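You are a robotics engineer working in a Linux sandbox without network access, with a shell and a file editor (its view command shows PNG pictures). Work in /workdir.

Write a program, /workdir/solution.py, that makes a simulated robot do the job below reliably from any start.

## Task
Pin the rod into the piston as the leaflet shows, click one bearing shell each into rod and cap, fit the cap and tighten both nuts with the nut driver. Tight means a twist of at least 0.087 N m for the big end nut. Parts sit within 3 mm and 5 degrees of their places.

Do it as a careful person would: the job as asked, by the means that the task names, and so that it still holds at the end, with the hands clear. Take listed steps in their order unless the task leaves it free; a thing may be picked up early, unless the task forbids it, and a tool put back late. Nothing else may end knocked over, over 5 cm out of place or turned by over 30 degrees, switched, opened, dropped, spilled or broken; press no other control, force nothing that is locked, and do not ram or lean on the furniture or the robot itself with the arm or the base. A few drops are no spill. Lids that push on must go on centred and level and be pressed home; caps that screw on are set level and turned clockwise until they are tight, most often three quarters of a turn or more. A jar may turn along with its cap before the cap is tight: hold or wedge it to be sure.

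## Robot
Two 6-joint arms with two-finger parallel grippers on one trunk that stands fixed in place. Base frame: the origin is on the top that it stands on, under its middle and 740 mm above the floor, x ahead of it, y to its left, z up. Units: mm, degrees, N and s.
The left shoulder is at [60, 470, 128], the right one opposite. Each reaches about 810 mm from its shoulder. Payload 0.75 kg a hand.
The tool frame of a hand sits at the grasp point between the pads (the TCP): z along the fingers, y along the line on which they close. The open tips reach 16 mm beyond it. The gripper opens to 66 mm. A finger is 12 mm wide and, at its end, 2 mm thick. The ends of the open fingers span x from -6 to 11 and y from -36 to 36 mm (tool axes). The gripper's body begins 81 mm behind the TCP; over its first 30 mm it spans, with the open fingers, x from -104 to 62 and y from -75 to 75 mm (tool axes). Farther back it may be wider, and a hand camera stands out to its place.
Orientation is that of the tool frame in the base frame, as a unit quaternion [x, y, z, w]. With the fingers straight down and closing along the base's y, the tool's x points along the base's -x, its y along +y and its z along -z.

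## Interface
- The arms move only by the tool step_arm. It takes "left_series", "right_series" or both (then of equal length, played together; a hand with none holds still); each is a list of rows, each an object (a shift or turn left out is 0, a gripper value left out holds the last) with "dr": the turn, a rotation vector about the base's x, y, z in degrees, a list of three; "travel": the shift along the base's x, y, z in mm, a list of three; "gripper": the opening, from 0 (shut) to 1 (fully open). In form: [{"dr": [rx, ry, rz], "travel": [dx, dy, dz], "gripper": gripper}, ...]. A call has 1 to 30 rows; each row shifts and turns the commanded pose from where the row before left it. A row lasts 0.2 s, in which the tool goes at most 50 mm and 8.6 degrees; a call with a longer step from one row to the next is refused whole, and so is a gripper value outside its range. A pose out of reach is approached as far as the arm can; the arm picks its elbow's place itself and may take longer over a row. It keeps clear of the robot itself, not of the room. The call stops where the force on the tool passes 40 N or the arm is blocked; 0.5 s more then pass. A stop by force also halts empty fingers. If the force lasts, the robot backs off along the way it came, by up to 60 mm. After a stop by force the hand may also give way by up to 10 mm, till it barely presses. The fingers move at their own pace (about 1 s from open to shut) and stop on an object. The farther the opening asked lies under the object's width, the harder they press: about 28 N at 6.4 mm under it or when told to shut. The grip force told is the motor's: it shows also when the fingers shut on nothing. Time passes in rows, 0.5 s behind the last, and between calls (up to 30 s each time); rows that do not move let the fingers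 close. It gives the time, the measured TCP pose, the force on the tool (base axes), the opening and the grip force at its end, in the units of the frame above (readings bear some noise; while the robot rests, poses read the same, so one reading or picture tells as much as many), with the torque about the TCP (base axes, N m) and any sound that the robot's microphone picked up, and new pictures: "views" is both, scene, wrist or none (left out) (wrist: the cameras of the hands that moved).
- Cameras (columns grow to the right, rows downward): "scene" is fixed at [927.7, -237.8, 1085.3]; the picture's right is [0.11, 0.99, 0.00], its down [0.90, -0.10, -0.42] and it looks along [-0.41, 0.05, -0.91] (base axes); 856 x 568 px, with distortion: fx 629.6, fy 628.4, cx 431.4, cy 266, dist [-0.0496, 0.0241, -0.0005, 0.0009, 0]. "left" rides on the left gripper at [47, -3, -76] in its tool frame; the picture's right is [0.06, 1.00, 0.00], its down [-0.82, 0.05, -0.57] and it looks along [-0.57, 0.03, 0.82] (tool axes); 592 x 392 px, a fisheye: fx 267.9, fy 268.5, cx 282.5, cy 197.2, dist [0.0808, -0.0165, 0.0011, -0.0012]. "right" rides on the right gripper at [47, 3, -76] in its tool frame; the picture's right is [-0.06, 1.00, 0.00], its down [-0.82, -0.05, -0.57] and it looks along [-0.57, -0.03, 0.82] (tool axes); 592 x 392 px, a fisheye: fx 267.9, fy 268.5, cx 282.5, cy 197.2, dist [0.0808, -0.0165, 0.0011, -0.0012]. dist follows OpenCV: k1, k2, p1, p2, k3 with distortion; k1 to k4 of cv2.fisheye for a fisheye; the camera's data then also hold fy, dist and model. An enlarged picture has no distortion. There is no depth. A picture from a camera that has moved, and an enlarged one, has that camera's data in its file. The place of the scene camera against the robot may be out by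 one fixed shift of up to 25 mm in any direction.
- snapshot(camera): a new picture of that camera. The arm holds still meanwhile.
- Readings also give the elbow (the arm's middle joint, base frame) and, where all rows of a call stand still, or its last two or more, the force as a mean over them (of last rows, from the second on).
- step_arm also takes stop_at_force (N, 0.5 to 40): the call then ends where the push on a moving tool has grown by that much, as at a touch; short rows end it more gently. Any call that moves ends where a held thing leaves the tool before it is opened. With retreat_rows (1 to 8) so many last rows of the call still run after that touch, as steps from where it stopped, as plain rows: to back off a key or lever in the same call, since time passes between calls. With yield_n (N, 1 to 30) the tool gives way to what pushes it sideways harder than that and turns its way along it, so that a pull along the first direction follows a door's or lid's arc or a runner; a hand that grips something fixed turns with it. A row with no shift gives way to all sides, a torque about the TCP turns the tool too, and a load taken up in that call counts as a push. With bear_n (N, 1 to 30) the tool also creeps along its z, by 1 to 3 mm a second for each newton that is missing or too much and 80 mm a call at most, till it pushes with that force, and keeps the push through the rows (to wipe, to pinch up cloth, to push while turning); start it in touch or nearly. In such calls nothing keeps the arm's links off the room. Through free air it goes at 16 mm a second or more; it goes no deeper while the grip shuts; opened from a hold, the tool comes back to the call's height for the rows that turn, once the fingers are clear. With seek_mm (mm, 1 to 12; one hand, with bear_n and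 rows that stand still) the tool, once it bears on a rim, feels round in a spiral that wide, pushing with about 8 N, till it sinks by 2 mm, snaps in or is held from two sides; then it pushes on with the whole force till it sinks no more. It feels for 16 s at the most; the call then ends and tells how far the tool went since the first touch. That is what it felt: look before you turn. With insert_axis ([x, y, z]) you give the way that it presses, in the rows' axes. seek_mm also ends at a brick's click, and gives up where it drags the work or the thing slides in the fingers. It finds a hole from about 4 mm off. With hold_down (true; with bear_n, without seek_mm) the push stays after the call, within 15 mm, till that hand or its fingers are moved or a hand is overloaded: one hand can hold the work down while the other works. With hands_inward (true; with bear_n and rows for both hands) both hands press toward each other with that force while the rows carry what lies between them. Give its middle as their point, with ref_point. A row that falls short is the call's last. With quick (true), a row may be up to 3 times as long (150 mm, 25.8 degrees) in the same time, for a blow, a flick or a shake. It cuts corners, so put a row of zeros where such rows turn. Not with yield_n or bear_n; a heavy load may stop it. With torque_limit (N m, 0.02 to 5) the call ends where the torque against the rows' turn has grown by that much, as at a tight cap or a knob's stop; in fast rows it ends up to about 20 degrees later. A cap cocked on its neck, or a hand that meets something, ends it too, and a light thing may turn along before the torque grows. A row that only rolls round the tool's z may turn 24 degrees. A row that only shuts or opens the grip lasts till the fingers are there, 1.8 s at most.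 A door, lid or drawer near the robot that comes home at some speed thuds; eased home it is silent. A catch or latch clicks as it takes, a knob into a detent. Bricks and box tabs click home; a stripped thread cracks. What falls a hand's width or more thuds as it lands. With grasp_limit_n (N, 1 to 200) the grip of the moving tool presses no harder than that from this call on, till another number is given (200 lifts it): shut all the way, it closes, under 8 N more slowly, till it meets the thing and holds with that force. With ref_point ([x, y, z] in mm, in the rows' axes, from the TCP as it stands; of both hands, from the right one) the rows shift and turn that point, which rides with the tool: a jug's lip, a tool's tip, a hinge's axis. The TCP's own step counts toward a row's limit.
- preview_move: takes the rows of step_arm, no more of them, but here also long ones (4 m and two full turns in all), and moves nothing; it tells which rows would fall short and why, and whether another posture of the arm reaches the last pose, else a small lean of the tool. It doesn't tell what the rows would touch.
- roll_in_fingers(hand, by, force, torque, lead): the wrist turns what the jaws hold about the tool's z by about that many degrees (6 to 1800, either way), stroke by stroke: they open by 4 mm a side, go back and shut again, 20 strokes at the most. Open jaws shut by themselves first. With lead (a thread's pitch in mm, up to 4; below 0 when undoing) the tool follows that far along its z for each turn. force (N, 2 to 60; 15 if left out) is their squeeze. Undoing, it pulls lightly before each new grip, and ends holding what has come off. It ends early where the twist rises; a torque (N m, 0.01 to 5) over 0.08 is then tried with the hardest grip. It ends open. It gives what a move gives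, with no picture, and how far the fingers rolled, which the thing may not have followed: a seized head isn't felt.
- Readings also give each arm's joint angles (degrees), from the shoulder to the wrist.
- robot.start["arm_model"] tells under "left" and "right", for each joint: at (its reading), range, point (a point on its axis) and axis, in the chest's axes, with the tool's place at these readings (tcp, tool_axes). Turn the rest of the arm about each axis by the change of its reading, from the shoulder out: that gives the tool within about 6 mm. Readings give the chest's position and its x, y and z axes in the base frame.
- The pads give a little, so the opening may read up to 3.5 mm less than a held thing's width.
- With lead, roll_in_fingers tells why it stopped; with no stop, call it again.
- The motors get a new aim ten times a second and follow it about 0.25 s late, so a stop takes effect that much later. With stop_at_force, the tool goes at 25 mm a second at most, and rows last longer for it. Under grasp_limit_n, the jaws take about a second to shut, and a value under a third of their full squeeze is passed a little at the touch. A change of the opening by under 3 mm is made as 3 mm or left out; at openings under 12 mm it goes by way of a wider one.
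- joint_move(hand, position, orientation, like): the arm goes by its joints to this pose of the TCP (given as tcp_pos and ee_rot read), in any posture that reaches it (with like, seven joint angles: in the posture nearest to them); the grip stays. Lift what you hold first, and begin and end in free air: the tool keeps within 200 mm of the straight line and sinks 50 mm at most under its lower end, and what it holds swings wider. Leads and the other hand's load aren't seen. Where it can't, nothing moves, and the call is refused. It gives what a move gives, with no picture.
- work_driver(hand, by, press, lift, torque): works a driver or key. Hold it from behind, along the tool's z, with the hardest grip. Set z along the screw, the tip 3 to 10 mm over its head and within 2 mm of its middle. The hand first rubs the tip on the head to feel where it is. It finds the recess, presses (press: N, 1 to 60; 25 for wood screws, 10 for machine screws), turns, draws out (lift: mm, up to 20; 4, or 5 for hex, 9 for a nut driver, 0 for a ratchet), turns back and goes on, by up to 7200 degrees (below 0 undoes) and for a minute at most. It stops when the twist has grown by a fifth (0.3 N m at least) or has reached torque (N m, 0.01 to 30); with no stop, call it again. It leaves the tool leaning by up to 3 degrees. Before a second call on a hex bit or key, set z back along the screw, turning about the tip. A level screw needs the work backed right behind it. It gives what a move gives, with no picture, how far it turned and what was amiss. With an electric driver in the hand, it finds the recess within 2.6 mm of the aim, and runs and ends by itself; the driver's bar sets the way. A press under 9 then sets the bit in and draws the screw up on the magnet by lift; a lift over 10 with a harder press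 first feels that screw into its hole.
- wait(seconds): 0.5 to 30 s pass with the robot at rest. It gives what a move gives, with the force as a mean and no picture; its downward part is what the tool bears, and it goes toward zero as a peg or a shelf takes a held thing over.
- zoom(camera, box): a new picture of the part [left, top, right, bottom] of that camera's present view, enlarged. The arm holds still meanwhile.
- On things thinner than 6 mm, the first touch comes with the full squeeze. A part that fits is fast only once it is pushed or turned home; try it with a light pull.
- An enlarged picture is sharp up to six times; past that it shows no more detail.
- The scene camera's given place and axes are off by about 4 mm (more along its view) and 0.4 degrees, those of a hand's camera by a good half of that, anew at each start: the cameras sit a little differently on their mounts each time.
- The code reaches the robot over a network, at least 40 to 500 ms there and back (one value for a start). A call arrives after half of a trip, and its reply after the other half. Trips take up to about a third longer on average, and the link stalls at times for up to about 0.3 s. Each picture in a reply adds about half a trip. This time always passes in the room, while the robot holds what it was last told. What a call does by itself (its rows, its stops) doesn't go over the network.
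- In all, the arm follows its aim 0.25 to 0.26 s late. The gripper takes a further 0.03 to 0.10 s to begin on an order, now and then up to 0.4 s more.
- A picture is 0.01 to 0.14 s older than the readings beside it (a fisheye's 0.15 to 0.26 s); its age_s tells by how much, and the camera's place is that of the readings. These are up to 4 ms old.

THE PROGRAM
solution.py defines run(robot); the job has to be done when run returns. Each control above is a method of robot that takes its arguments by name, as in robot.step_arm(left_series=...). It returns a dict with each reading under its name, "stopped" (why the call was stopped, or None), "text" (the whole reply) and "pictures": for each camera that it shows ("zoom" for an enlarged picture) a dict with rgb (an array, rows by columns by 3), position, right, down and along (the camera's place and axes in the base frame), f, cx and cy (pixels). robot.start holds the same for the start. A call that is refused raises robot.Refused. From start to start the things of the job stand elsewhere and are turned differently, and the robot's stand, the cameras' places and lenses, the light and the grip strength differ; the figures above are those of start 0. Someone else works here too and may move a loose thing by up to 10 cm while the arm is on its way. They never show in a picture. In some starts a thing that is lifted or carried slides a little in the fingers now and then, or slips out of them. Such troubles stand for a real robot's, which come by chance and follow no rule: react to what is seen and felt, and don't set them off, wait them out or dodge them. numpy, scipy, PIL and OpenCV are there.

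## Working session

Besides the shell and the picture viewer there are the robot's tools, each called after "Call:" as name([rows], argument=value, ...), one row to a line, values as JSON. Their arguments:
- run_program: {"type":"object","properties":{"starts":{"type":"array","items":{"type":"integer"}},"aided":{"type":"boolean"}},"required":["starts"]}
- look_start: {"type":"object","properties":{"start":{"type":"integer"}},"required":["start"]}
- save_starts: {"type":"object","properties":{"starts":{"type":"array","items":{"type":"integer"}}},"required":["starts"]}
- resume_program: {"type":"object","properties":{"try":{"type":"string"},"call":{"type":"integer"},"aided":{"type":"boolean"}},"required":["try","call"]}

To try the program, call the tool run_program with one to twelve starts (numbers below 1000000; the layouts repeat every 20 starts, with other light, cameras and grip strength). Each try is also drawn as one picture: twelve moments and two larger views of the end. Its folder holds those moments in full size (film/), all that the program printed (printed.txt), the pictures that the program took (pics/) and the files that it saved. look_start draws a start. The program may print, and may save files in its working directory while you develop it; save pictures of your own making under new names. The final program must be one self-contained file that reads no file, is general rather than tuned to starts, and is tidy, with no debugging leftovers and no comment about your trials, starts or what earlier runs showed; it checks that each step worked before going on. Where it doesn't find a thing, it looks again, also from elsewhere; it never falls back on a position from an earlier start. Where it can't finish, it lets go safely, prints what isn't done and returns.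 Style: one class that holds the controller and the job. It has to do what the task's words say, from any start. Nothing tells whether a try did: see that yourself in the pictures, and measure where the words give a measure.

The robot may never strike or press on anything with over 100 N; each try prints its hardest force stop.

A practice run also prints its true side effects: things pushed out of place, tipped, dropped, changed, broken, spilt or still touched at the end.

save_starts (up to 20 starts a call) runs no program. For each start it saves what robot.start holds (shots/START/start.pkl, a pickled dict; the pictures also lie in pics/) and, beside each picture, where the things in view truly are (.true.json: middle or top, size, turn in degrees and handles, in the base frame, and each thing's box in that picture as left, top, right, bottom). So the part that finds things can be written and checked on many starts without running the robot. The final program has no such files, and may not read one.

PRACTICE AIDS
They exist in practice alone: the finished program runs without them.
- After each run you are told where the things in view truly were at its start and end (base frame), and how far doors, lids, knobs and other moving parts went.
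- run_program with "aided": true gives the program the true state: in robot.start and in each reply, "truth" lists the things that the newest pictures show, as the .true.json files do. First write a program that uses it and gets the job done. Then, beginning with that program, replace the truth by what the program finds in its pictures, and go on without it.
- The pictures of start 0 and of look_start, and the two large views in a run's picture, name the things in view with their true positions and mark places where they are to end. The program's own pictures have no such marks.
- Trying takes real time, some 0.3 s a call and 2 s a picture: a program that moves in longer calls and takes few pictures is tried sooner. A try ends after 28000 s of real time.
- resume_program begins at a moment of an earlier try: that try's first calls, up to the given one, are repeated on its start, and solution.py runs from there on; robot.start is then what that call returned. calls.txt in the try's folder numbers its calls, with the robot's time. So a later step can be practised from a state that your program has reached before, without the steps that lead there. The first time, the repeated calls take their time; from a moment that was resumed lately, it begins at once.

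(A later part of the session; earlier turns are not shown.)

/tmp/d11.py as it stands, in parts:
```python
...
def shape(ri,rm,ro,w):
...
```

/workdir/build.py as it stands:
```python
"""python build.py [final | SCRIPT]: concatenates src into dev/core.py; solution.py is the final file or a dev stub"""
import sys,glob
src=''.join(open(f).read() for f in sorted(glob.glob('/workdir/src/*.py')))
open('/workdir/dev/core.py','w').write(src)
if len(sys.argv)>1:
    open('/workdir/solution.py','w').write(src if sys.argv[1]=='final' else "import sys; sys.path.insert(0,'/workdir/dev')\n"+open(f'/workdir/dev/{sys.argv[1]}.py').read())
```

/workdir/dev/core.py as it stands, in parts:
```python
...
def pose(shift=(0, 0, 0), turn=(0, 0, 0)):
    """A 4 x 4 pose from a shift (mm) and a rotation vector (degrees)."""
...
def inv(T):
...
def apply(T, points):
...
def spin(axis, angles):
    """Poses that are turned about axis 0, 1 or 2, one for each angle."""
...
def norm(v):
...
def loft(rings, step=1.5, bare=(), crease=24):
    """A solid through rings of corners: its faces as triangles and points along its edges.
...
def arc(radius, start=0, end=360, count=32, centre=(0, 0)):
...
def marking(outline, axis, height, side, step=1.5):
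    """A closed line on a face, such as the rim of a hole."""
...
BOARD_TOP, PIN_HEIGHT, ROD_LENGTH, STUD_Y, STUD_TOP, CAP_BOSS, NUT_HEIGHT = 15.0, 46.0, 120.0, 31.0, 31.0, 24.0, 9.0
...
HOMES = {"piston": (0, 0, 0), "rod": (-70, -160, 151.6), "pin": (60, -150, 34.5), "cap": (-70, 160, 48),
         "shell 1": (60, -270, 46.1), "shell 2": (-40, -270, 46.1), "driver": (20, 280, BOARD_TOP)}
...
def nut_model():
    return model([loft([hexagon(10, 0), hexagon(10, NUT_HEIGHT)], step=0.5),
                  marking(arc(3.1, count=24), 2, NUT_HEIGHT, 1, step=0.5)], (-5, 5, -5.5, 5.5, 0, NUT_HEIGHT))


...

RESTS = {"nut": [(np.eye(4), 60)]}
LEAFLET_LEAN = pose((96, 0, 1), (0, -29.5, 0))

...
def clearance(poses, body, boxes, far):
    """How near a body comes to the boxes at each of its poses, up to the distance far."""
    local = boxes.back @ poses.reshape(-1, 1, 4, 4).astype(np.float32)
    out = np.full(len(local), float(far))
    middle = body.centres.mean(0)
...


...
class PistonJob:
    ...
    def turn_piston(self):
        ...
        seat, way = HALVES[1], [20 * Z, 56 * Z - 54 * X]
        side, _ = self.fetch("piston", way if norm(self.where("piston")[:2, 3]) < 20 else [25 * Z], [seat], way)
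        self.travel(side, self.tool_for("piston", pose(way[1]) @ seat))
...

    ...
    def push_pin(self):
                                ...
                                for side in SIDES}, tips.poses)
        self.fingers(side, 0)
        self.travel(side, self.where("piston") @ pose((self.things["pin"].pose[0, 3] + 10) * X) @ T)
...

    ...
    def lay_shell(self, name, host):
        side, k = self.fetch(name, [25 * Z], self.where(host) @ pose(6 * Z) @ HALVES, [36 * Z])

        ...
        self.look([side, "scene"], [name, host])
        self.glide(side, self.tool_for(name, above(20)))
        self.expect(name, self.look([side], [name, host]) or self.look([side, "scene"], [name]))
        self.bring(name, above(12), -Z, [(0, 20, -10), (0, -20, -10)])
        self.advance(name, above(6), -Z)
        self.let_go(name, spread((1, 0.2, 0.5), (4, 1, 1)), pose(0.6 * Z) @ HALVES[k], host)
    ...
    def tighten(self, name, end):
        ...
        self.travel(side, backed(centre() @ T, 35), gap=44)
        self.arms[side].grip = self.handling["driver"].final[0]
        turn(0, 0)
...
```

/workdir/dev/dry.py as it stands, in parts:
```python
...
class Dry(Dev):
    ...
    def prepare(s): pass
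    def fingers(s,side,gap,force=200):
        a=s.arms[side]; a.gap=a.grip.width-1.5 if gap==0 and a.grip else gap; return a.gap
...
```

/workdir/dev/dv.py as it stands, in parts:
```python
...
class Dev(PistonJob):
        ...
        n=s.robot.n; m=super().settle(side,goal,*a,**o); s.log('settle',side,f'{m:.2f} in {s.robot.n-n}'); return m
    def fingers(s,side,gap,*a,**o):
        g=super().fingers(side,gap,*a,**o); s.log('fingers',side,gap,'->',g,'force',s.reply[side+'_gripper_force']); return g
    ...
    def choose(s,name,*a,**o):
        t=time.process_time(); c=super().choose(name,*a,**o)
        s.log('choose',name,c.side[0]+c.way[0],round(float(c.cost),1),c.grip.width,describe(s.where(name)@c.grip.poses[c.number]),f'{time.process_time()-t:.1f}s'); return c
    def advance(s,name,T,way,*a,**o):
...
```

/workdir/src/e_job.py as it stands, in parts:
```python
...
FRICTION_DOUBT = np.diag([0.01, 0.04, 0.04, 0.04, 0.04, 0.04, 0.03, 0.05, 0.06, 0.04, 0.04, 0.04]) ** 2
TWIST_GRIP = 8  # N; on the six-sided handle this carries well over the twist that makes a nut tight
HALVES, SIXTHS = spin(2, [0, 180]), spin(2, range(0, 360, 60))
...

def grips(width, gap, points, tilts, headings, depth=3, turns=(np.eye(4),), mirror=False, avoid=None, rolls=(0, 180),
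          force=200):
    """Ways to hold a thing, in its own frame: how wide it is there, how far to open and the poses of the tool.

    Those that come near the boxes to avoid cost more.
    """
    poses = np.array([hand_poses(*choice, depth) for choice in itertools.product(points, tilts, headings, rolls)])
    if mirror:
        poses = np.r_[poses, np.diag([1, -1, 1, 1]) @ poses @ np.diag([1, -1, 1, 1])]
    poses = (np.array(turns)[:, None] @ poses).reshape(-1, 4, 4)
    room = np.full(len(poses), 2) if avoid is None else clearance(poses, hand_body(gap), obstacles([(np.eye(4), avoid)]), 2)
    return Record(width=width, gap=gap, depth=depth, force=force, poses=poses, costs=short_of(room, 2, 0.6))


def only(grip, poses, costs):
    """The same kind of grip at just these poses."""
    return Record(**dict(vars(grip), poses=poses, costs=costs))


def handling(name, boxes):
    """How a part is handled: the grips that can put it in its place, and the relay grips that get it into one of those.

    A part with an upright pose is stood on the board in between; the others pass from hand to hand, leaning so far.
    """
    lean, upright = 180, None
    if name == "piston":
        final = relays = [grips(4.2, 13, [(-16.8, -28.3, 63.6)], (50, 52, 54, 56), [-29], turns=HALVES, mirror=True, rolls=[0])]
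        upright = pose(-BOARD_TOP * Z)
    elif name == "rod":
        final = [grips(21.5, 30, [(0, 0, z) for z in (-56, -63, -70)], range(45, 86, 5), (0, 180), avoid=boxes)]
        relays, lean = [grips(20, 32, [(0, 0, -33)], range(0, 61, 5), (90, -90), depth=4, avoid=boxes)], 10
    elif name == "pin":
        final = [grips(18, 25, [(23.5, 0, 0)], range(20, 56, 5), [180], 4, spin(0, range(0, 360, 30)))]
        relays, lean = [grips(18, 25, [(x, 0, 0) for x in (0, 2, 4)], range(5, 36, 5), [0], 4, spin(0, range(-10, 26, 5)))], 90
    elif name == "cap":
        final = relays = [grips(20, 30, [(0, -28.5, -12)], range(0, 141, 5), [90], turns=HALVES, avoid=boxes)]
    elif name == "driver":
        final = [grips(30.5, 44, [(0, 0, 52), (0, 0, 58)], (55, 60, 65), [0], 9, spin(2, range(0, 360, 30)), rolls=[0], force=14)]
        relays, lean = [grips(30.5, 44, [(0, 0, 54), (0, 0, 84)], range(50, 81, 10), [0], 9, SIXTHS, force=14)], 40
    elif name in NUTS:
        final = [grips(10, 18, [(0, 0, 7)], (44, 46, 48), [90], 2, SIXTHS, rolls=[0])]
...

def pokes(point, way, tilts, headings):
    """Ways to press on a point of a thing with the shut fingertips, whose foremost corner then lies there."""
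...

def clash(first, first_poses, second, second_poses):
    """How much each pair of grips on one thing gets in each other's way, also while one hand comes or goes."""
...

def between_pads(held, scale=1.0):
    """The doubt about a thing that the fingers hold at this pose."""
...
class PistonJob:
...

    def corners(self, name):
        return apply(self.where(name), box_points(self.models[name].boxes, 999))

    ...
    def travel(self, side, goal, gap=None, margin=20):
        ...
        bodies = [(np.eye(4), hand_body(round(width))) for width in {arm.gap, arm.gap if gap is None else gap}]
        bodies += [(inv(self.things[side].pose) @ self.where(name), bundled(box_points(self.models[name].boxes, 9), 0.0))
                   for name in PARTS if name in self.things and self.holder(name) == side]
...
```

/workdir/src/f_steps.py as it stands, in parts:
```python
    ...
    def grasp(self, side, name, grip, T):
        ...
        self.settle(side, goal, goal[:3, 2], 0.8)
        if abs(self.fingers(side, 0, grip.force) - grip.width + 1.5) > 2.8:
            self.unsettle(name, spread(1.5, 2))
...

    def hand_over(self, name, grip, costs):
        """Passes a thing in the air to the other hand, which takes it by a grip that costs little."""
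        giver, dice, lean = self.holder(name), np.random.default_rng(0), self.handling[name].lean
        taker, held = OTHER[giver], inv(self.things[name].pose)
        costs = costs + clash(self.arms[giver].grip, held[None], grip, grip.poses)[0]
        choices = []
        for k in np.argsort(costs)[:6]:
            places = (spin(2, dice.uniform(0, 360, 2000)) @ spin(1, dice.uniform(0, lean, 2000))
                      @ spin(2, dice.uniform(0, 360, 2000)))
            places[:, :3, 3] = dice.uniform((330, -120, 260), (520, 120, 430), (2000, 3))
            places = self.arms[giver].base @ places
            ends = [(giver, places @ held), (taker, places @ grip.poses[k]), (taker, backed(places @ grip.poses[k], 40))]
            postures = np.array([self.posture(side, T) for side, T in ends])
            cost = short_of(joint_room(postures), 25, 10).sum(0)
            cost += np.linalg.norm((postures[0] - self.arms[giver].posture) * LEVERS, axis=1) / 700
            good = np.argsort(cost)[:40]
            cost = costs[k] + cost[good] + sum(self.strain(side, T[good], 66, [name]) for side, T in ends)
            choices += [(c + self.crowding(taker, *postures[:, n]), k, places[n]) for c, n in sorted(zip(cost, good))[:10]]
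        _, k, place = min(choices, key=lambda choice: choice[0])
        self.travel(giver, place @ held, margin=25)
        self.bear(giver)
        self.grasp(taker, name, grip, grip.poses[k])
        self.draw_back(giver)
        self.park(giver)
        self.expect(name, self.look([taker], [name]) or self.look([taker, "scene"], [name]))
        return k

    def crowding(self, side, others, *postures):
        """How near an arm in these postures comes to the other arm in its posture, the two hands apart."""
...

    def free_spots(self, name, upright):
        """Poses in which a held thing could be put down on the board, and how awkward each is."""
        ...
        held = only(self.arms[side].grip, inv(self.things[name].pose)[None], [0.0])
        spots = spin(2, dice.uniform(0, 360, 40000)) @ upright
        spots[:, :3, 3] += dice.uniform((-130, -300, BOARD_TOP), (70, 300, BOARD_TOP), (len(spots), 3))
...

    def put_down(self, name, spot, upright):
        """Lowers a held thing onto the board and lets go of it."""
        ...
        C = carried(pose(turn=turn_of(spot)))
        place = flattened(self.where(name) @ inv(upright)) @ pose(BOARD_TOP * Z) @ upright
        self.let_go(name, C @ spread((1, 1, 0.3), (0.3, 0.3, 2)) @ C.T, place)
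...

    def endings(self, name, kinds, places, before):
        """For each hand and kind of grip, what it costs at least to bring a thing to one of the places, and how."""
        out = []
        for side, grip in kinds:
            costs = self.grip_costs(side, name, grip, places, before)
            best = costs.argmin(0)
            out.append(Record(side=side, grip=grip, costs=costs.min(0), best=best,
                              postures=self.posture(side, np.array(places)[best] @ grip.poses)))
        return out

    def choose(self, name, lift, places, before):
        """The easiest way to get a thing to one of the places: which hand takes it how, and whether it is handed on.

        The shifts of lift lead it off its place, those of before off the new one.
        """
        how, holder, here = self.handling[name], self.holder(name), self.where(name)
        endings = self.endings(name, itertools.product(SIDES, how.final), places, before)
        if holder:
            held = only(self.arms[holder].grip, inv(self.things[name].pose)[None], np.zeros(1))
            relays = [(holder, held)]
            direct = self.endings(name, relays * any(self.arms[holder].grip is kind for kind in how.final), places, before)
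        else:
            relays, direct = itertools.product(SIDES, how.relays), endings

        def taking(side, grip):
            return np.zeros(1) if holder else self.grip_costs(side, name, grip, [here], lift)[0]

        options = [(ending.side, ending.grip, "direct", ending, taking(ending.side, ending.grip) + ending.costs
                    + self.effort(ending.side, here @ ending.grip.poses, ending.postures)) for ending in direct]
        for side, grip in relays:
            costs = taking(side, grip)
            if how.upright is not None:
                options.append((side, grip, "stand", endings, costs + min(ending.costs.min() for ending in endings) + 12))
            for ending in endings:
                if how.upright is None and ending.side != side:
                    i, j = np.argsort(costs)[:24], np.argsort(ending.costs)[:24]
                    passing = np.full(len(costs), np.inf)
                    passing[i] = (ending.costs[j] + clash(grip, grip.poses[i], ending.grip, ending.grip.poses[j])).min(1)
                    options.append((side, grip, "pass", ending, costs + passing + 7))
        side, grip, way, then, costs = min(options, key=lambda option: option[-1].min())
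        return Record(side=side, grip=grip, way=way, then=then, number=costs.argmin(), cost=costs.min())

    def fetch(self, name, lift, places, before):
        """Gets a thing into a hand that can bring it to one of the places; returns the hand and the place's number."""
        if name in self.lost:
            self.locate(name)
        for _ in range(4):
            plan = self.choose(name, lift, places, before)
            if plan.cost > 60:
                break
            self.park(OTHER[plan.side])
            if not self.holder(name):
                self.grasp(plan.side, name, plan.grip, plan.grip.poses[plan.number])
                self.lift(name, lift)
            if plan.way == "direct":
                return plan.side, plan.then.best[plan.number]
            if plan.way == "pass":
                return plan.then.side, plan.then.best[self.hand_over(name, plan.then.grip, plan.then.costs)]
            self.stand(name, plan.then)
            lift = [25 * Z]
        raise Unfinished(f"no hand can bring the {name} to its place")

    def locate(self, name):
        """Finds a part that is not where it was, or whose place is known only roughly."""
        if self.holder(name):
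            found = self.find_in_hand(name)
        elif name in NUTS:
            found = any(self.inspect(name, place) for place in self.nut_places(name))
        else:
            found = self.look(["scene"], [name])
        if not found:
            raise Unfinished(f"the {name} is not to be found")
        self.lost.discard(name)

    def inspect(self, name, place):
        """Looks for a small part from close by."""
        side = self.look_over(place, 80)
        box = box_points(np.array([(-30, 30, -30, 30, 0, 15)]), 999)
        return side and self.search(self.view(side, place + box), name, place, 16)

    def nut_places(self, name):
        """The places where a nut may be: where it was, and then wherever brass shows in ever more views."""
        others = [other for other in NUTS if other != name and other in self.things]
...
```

```bash
cd /workdir; cp -r src old/src_056b; cd dev; python - <<'E'
from ed import *
import re
# ---- resting poses
sub('m','''RESTS = {"nut": [(np.eye(4), 60)]}
''','''ON_SIDE = spin(1, 90)
RESTS = {  # the poses in which a part lies on flat ground, each with the turn after which it looks the same
    "piston": [(pose(-BOARD_TOP * Z), 180)], "rod": [(pose((52, 0, 10)) @ ON_SIDE, 360)],
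    "pin": [(pose(9 * Z, -90 * Z), 180), (pose(28 * Z, -90 * Y), 1)],
    "cap": [(pose((14, 0, 10)) @ ON_SIDE, 360), (spin(0, 180), 180), (pose(29 * Z), 180)],
    "shell": [(pose((14, 0, 10.2)) @ ON_SIDE, 360), (spin(0, 180), 180), (pose(23.5 * Z), 180)],
    "driver": [(pose((0, 55, 13.8), 90 * X), 360)], "nut": [(np.eye(4), 60), (pose((0, -4.5, 5), 90 * Z) @ ON_SIDE, 180)]}
''')
sub('m','''    return model([loft([hexagon(10, 0), hexagon(10, NUT_HEIGHT)], step=0.5),
                  marking(arc(3.1, count=24), 2, NUT_HEIGHT, 1, step=0.5)], (-5, 5, -5.5, 5.5, 0, NUT_HEIGHT))''',
'''    holes = [marking(arc(3.1, count=24), 2, height, side, step=0.5) for height, side in ((0, -1), (NUT_HEIGHT, 1))]
    return model([loft([hexagon(10, 0), hexagon(10, NUT_HEIGHT)], step=0.5), *holes], (-5, 5, -5.5, 5.5, 0, NUT_HEIGHT))''')
sub('d','''    local = boxes.back @ poses.reshape(-1, 1, 4, 4).astype(np.float32)
''','''    poses = poses.reshape(-1, 1, 4, 4)
    if len(poses) > 1000:
        return np.concatenate([clearance(some, body, boxes, far) for some in np.array_split(poses, len(poses) // 500)])
    local = boxes.back @ poses.astype(np.float32)
''')
s=open('/workdir/src/e_job.py').read()
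a=s.index('def grips('); b=s.index('def pokes(')
s=s[:a]+'''def grips(width, gap, points, tilts, headings, depth=3, turns=(np.eye(4),), mirror=False, avoid=None, rolls=(0, 180),
          cost=0, final=False):
    """Ways to hold a thing, in its own frame: how wide it is there, how far to open and the poses of the tool.

    Those that come near the boxes to avoid cost more. A final grip can put the thing in its place.
    """
    poses = np.array([hand_poses(*choice, depth) for choice in itertools.product(points, tilts, headings, rolls)])
    if mirror:
        poses = np.r_[poses, np.diag([1, -1, 1, 1]) @ poses @ np.diag([1, -1, 1, 1])]
    poses = (np.reshape(turns, (-1, 1, 4, 4)) @ poses).reshape(-1, 4, 4)
    room = np.full(len(poses), 2) if avoid is None else clearance(poses, hand_body(gap), obstacles([(np.eye(4), avoid)]), 2)
    return Record(width=width, gap=gap, depth=depth, final=final, poses=poses, costs=cost + short_of(room, 2, 0.6))


def only(grip, poses, costs):
    """The same kind of grip at just these poses."""
    return Record(**dict(vars(grip), poses=poses, costs=costs))


def handling(name, boxes):
    """How a part is handled: its final grips, and the relay grips that get it from where it lies into one of those.

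    A part with rests is put down in one of them in between; the others pass from hand to hand, leaning so far.
    """
    final, relay = functools.partial(grips, final=True), grips
    lean, rests, lying = 180, [], HALVES @ inv(ON_SIDE)
    if name == "piston":
        finals = relays = [final(4.2, 13, [(-16.8, -28.3, 61)], (50, 52, 54, 56), [-29], 3, HALVES, True, rolls=[0])]
        rests = RESTS["piston"]
    elif name == "rod":
        finals = [final(21, 30, [(0, 0, z) for z in (-56, -63, -70, -84)], [*range(45, 81, 5), *range(90, 131, 10)],
                        (0, 180), avoid=boxes)]
        relays = [relay(20, 29, [(0, -7, -30), (0, -14, -27)], range(10, 41, 5), [90], 4, HALVES, avoid=boxes), *finals]
        lean = 10
    elif name == "pin":
        finals = [final(18, 25, [(23.5, 0, 0)], range(20, 56, 5), [180], 5.5, spin(0, range(0, 360, 30)))]
        relays = [relay(18, 25, [(x, 0, 0) for x in (0, 3)], range(5, 46, 5), [0], depth, spin(0, range(-20, 26, 5)),
                        cost=6 - depth) for depth in (6, 3)]
        lean = 90
    elif name == "cap":
        finals = [final(20, 30, [(0, -28.5, -12)], range(-30, 211, 5), [90], 3, HALVES, avoid=boxes)]
        relays = [*finals, relay(24, 34, [(-12, y, 2) for y in (-31, 31)], range(0, 51, 10), (90, -90), 3, lying)]
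    elif name == "driver":
        turns = spin(2, range(0, 360, 30))
        finals = [final(30.5, 44, [(0, 0, 52), (0, 0, 58)], (55, 60, 65), [0], 9, turns, rolls=[0])]
        relays, lean = [relay(30.5, 44, [(0, 0, 54), (0, 0, 84)], range(50, 131, 16), [0], 8, turns)], 40
    elif name in NUTS:
        finals = [final(10, 18, [(0, 0, 7)], (44, 46, 48), [90], 2, SIXTHS, rolls=[0]),
                  final(11.5, 19, [(0, 0, 6)], (54, 58, 62), [0], 0.5, SIXTHS, rolls=[0], cost=25)]
        relays = [relay(10, 18, [(0, 0, 7)], range(0, 46, 5), [90], 2, SIXTHS),
                  relay(9, 17, [(4.5, 0, 2)], range(0, 46, 5), (90, -90), 2, inv(ON_SIDE))]
        rests = RESTS["nut"]
    else:
        finals = [final(20.4, 30, [(0, -21.1, -2.5)], range(0, 76, 5), [90], 3.5, HALVES),
                  final(47, 53, [(x, 0, -2) for x in (-4, -8)], range(10, 61, 5), [0], 3.5, HALVES)]
        relays = [finals[0], relay(20.4, 30, [(0, 0, -22.3)], range(130, 231, 10), [90], 6),
                  relay(2.5, 14, [(-22.3, 0, 4)], range(0, 51, 10), (90, -90), 3, spin(0, range(-60, 61, 20))[:, None] @ lying)]
        lean = 60
    return Record(finals=finals, relays=relays, lean=lean, rests=[T for T, _ in rests])


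'''+s[b:]
s=s.replace('''def between_pads(''','''def grounded(grip, rest):
    """How much each pose of a grip is hindered by the ground on which the thing lies in this rest."""
    return short_of(clearance(rest @ grip.poses, hand_body(grip.gap), obstacles([(np.eye(4), GROUND_BOXES[0])]), 3), 3, 0.8)


def between_pads(''',1)
open('/workdir/src/e_job.py','w').write(s)

sub('f','self.fingers(side, 0, grip.force)','self.fingers(side, 0)')
method('e','fingers','''
    def fingers(self, side, gap):
        """Opens or shuts the fingers; returns their gap."""
        self.take_in(self.robot.step_arm(**{side + "_series": [{"gripper": float(np.clip(gap / 66, 0, 1))}]},
                                         grasp_limit_n=200))
        return self.arms[side].gap
''')
sub('dv','''def fingers(s,side,gap,*a,**o):''','''def fingers(s,side,gap,*a,**o):''')
method('f','hand_over','''
    def hand_over(self, name, grip, costs):
        """Passes a thing in the air to the other hand, which takes it by a grip that costs little."""
        giver, dice, lean = self.holder(name), np.random.default_rng(0), self.handling[name].lean
        taker, held = OTHER[giver], inv(self.things[name].pose)
        costs = costs + clash(self.arms[giver].grip, held[None], grip, grip.poses)[0]
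        places = spin(2, dice.uniform(0, 360, 8000)) @ spin(1, dice.uniform(0, lean, 8000)) @ spin(2, dice.uniform(0, 360, 8000))
        places[:, :3, 3] = dice.uniform((330, -120, 260), (520, 120, 430), (8000, 3))
        places = self.arms[giver].base @ places
        places = places[joint_room(self.posture(giver, places @ held)) > 5]
        choices = []
        for k in np.argsort(costs)[:30]:
            if choices and costs[k] + 2 > min(choice[0] for choice in choices):
                break
            ends = [(giver, places @ held), (taker, places @ grip.poses[k]), (taker, backed(places @ grip.poses[k], 40))]
            postures = np.array([self.posture(side, T) for side, T in ends])
            cost = short_of(joint_room(postures), 25, 10).sum(0) + self.effort(giver, ends[0][1], self.arms[giver].posture)
            good = np.argsort(cost)[:40]
            cost = costs[k] + cost[good] + sum(self.strain(side, T[good], 66, [name]) for side, T in ends)
            choices += [(c + self.crowding(taker, *postures[:, n]), k, places[n]) for c, n in sorted(zip(cost, good))[:10]]
        _, k, place = min(choices, key=lambda choice: choice[0])
        self.travel(giver, place @ held, margin=25)
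        self.bear(giver)
        self.grasp(taker, name, grip, grip.poses[k])
        self.draw_back(giver)
        self.park(giver)
        self.expect(name, self.look([taker], [name]) or self.look([taker, "scene"], [name]))
''')
s=open('/workdir/src/f_steps.py').read()
s=s.replace('def free_spots(self, name, upright)','def free_spots(self, name, rest)').replace('40000)) @ upright','40000)) @ rest')
s=s.replace('def put_down(self, name, spot, upright)','def put_down(self, name, spot, rest)').replace('inv(upright)) @ pose(BOARD_TOP * Z) @ upright','inv(rest)) @ pose(BOARD_TOP * Z) @ rest')
open('/workdir/src/f_steps.py','w').write(s)
method('f','stand','''
    def stand(self, name, rest, aims):
        """Puts a held thing on the board where it is easy to take again by the grip of one of the aims."""
        spots, cost = self.free_spots(name, rest)
        retaking = []
        for aim in aims:
            costs = aim.costs + grounded(aim.grip, rest)
            few = np.argsort(costs)[:8]
            grip = only(aim.grip, aim.grip.poses[few], aim.costs[few])
            retaking.append(self.grip_costs(aim.side, name, grip, spots, [25 * Z]) + (aim.side != self.holder(name))
                            + self.effort(aim.side, spots[:, None] @ grip.poses, aim.postures[few]))
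        cost += np.concatenate(retaking, 1).min(1)
        self.check(len(cost) and cost.min() < 90, f"there is no place to stand the {name}")
        self.put_down(name, spots[cost.argmin()], rest)
''')
method('f','endings','''
    def endings(self, name, kinds, places, before):
        """Aims: for each hand and kind of grip, what it costs at least to bring a thing to one of the places, and how."""
        out = []
        for side, grip in kinds:
            costs = self.grip_costs(side, name, grip, places, before)
            best = costs.argmin(0)
            out.append(Record(side=side, grip=grip, costs=costs.min(0), best=best,
                              postures=self.posture(side, np.array(places)[best] @ grip.poses)))
        return out

    def regrips(self, name, side, grip, aims):
        """The ways from a hand's grip to the grips of the aims, by a rest on the board or from hand to hand."""
        rests = self.handling[name].rests
        for rest in rests:
            retaking = min((aim.costs + grounded(aim.grip, rest)).min() for aim in aims)
            yield Record(costs=grounded(grip, rest) + retaking + 12, go=functools.partial(self.stand, name, rest, aims))
        for aim in aims:
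            few = np.argsort(aim.costs)[:40]
            few = few[aim.costs[few] < LIMIT]
            if not rests and aim.side != side and len(few):
                yield Record(costs=(aim.costs[few] + clash(grip, grip.poses, aim.grip, aim.grip.poses[few])).min(1) + 7,
                             go=functools.partial(self.hand_over, name, aim.grip, aim.costs))

    def relayed(self, name, aims):
        """Aims that are one change of grip away from the given ones."""
        out = []
        for side, grip in itertools.product(SIDES, self.handling[name].relays):
            ways = [way.costs for way in self.regrips(name, side, grip, aims)]
            if ways:
                out.append(Record(side=side, grip=grip, costs=grip.costs + np.min(ways, 0),
                                  postures=np.tile(PARKING[side], (len(grip.poses), 1))))
        return out
''')
method('f','choose','''
    def choose(self, name, lift, places, before):
        """The easiest way to get a thing to one of the places: which hand takes it how, and what comes next.

        The shifts of lift lead it off its place, those of before off the new one.
        """
        how, holder, here = self.handling[name], self.holder(name), self.where(name)
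        aims = self.endings(name, itertools.product(SIDES, how.finals), places, before)
        if holder:
            relays = [(holder, only(self.arms[holder].grip, inv(self.things[name].pose)[None], np.zeros(1)))]
            direct = self.endings(name, relays * relays[0][1].final, places, before)
        else:
            relays, direct = itertools.product(SIDES, how.relays), aims

        def taking(side, grip):
            return np.zeros(1) if holder else self.grip_costs(side, name, grip, [here], lift)[0]

        plans = [Record(side=aim.side, grip=aim.grip, go=None, best=aim.best, costs=aim.costs + taking(aim.side, aim.grip)
                        + self.effort(aim.side, here @ aim.grip.poses, aim.postures)) for aim in direct]
        starts = []
        for side, grip in relays:
            costs = taking(side, grip)
            few = np.argsort(costs)[:40]
            few = few[costs[few] < LIMIT]
            starts += [(side, only(grip, grip.poses[few], costs[few]))] * bool(len(few))
        for depth, enough in enumerate((7, 22)):
            if starts and not any(plan.costs.min() < enough for plan in plans):
                aims = self.relayed(name, aims) if depth else aims
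                plans += [Record(side=side, grip=grip, go=way.go, costs=grip.costs + way.costs)
                          for side, grip in starts for way in self.regrips(name, side, grip, aims) if aims]
        plan = min(plans, key=lambda plan: plan.costs.min(), default=None)
        return plan if plan and plan.costs.min() < LIMIT else None
''')
method('f','fetch','''
    def fetch(self, name, lift, places, before):
        """Gets a thing into a hand that can bring it to one of the places; returns the hand and the place's number."""
        for _ in range(7):
            if name in self.lost:
                self.locate(name)
            if self.on_ground(name):
                lift = [25 * Z]
            plan = self.choose(name, lift, places, before)
            if plan is None:
                self.check(self.on_ground(name), f"no hand can bring the {name} to its place")
                self.drag(name)
                continue
            k = plan.costs.argmin()
            self.park(OTHER[plan.side])
            if not self.holder(name):
                self.grasp(plan.side, name, plan.grip, plan.grip.poses[k])
                self.lift(name, lift)
            if plan.go is None:
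                return plan.side, plan.best[k]
            plan.go()
        raise Unfinished(f"the {name} does not come to lie right in a hand")

    def on_ground(self, name):
        """Whether a part lies on the bare board or table."""
        corners = self.corners(name)
        middle = corners.mean(0)
        at_home = name in HOMES and norm(self.where(name)[:3, 3] - HOMES[name]) < 8
        return not self.holder(name) and not at_home and corners[:, 2].min() < ground_at(middle) + 6

    def drag(self, name):
        """Draws a part that no hand can take to a better place, with the corner of a fingertip pressed on its top."""
        here, dice = self.where(name), np.random.default_rng(0)
        boxes = np.array([apply(here, box_points([box], 999)) for box in self.models[name].boxes])
        highest = boxes[boxes[:, :, 2].max(1).round().argmax()]
        top = np.r_[highest[:, :2].mean(0), highest[:, 2].max()]
        shifts = dice.normal(0, 60, (400, 3)) * [1, 1, 0]
        shifts = shifts[[ground_at(top + shift) == ground_at(top) and (np.abs(top + shift + 20 * X) < [185, 375, 99]).all()
                         for shift in shifts]]
        ways = np.array([[pose(share * shift) for share in np.linspace(0, 1, 13)[1:]] for shift in shifts])
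        room = clearance(ways @ pose(2 * Z) @ here, self.body(name), self.surroundings("left", ["right", name]), 2)
        ways = ways[room.reshape(len(ways), -1).min(1) > 1][:90]
        places = (ways[:, -1:] @ pose(top) @ spin(2, (0, 30)) @ pose(-top) @ here).reshape(-1, 4, 4)
        taking = [self.grip_costs(side, name, only(grip, grip.poses[few], grip.costs[few]), places, []).min(1)
                  for side in SIDES for grip in self.handling[name].relays
                  for few in [np.nonzero(grounded(grip, pose(-ground_at(top) * Z) @ here) < 3)[0][::3]] if len(few)]
        self.check(taking and len(ways), f"no hand can take the {name}")
        gain = np.min(taking, 0).reshape(-1, 2).mean(1) + np.linalg.norm(ways[:, -1, :3, 3], axis=1) / 25
        ways, gain = ways[np.argsort(gain)[:20]], np.sort(gain)[:20]
        choices = []
        for side, gap in itertools.product(SIDES, (0, 66)):
            poses = corner_poses(top, gap, dice, 30000)
            poses = poses[joint_room(self.posture(side, poses)) > 1][:2500]
            cost = self.strain(side, poses, gap, [name])
            poses, cost = poses[np.argsort(cost)[:20]], np.sort(cost)[:20]
            along = np.concatenate([ways[:, 2::3], np.tile(pose(15 * Z), (len(ways), 1, 1, 1))], 1)[:, :, None] @ poses
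            cost = gain[:, None] + cost + self.strain(side, along.reshape(-1, 4, 4), gap, [name]).reshape(along.shape[:3]).max(1)
            choices += [(cost[i, j], side, gap, ways[i, -1], poses[j]) for i, j in np.ndindex(cost.shape)]
        cost, side, gap, slide, T = min(choices, key=lambda choice: choice[0], default=[np.inf] * 5)
        self.check(cost < 2 * LIMIT, f"no hand can reach the {name}")
        self.park(OTHER[side])
        self.travel(side, pose(15 * Z) @ T, gap=gap)
        self.look([side], [name])
        T = pose(self.where(name)[:3, 3] - here[:3, 3]) @ T
        self.settle(side, pose(2.5 * Z) @ T, -Z, 0.8)
        self.move(side, pose(-2.5 * Z) @ T, 0 * Z)
        self.glide(side, slide @ pose(-2.5 * Z) @ T, 8, 0 * Z)
        self.put(name, pose((self.things[side].pose - T)[:3, 3] * [1, 1, 0]) @ self.where(name), spread(3, 5))
        self.move(side, pose(20 * Z) @ self.things[side].pose, 0 * Z)
        self.lost.add(name)
''')
sub('e','''def clash(''','''def corner_poses(point, gap, dice, count):
    """Random poses of the tool in which the lowest corner of its fingertips lies at the point."""
    out = (spin(2, dice.uniform(0, 360, count)) @ spin(1, dice.uniform(120, 180, count))
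           @ spin(0, dice.uniform(-55, 55, count)) @ spin(2, dice.choice((0, 180), count)))
    corners = PAD - np.sign(out[:, 2, :3]) * [4.9, gap / 2 + 0.4, 0]
    out[:, :3, 3] = point - np.einsum("nij,nj->ni", out[:, :3, :3], corners)
    return out[np.abs(out[:, 2, 0]) > 0.3]


def clash(''')
sub('e','''TWIST_GRIP = 8''','''LIMIT = 60  # what costs more than this is not tried
TWIST_GRIP = 8''')
sub('e','''    def corners(self, name):
''','''    def body(self, name):
        return bundled(box_points(self.models[name].boxes, 9), 0.0)

    def corners(self, name):
''')
sub('e','''(inv(self.things[side].pose) @ self.where(name), bundled(box_points(self.models[name].boxes, 9), 0.0))''','''(inv(self.things[side].pose) @ self.where(name), self.body(name))''')
sub('g','''self.fetch("piston", way if norm(self.where("piston")[:2, 3]) < 20 else [25 * Z], [seat], way)''','''self.fetch("piston", way, [seat], way)''')
sub('g','self.handling["driver"].final[0]','self.handling["driver"].finals[0]')
sub('g','''        self.bring(name, above(12), -Z, [(0, 20, -10), (0, -20, -10)])
        self.advance(name, above(6), -Z)''','''        self.bring(name, above(14), -Z, [(0, 20, -10), (0, -20, -10)])
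        self.advance(name, above(9), -Z)''')
sub('g','self.where(host) @ pose(6 * Z) @ HALVES, [36 * Z])','self.where(host) @ pose(9 * Z) @ HALVES, [33 * Z])')
sub('g','self.glide(side, self.tool_for(name, above(20)))','self.glide(side, self.tool_for(name, above(22)))')
sub('dv','''        s.log('choose',name,c.side[0]+c.way[0],round(float(c.cost),1),c.grip.width,describe(s.where(name)@c.grip.poses[c.number]),f'{time.process_time()-t:.1f}s'); return c''',
'''        if c is None: s.log('choose',name,'NONE 0.0',f'{time.process_time()-t:.1f}s'); return c
        s.log('choose',name,c.side[0]+(c.go.func.__name__[0] if c.go else 'd'),round(float(c.costs.min()),1),c.grip.width,describe(s.where(name)@c.grip.poses[c.costs.argmin()]),f'{time.process_time()-t:.1f}s'); return c''')
sub('dev/dry.py','def fingers(s,side,gap,force=200):','def fingers(s,side,gap):')
E
cd ..; python build.py; cd dev; (python dry.py 1-2 0,1,2,3,4,5,6,7,8,9 > /tmp/d1.txt 2>&1 & python dry.py 1-2 10,11,12,13,14,15,16,17,18,19 > /tmp/d2.txt 2>&1; wait); cat /tmp/d1.txt /tmp/d2.txt | cut -c1-260
```

```text
0 done 5s len 7.4 piston ls 22.4 | piston ld 10.1 | rod rh 13.2 | rod ld 1.0
1 done 25s len 9.7 piston rs 20.2 | piston rd 10.1 | rod rh 17.1 | rod rh 17.1 | rod lh 10.1 | rod rd 5.7 TROUBLE Unfinished('there is no free way for the left arm') travel:1601 < travel:59 < grasp:1669 < hand_over:1
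2 done 5s len 7.6 piston rs 20.2 | piston rd 10.1 | rod rh 12.0 | rod ld 0.5
3 done 18s len 9.5 piston rs 20.2 | piston rd 10.1 | rod rh 19.2 | rod lh 12.2 | rod rd 13.1 WARN range right [ 41.67  27.44  38.01  15.71 113.87  80.59]
4 done 6s len 7.2 piston rs 20.2 | piston rd 10.1 | rod rh 16.0 | rod ld 4.6
5 done 15s len 9.2 piston ls 20.3 | piston ld 10.2 | rod rh 16.0 | rod lh 9.0 | rod rd 5.2
6 done 4s len 7.6 piston ls 22.4 | piston ld 10.4 | rod rh 12.0 | rod ld 0.5
7 done 17s len 9.7 piston rs 20.2 | piston rd 10.2 | rod rh 22.1 | rod lh 15.1 | rod rd 16.0 WARN range right [ 41.67  27.44  38.01  15.71 113.87  80.59]
8 done 5s len 7.1 piston rs 20.2 | piston rd 10.1 | rod rh 14.3 | rod ld 2.9
9 done 4s len 7.3 piston ls 20.5 | piston ld 9.1 | rod rh 12.7 | rod ld 1.5
10 done 11s len 9.2 piston ls 22.9 | piston ld 9.7 | rod rh 14.6 | rod lh 8.0 | rod rd 4.4
11 done 14s len 9.9 piston ls 20.1 | piston ld 9.6 | rod rh 14.0 | rod lh 7.0 | rod rd 2.0
12 done 4s len 7.4 piston ls 22.4 | piston ld 10.1 | rod rh 12.3 | rod ld 0.8
13 done 5s len 6.9 piston rs 20.2 | piston rd 10.1 | rod rh 16.4 | rod ld 5.0
14 done 4s len 8.2 piston rs 20.2 | piston ld 9.9 | rod rh 12.7 | rod ld 1.4
15 done 5s len 7.2 piston ls 20.3 | piston ld 10.4 | rod rh 12.5 | rod ld 1.0
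16 done 7s len 10.0 piston rs 19.0 | piston ls 16.8 | piston rd 7.8 | rod rh 8.1 | rod ld 2.6
17 done 4s len 8.0 piston rs 20.2 | piston ld 9.9 | rod rh 12.0 | rod ld 1.0
18 done 10s len 8.0 piston rs 20.2 | piston rd 10.2 | rod rh 11.0 | rod ld 16.0
19 done 4s len 7.4 piston ls 22.4 | piston ld 10.1 | rod rh 12.0 | rod ld 0.5
```

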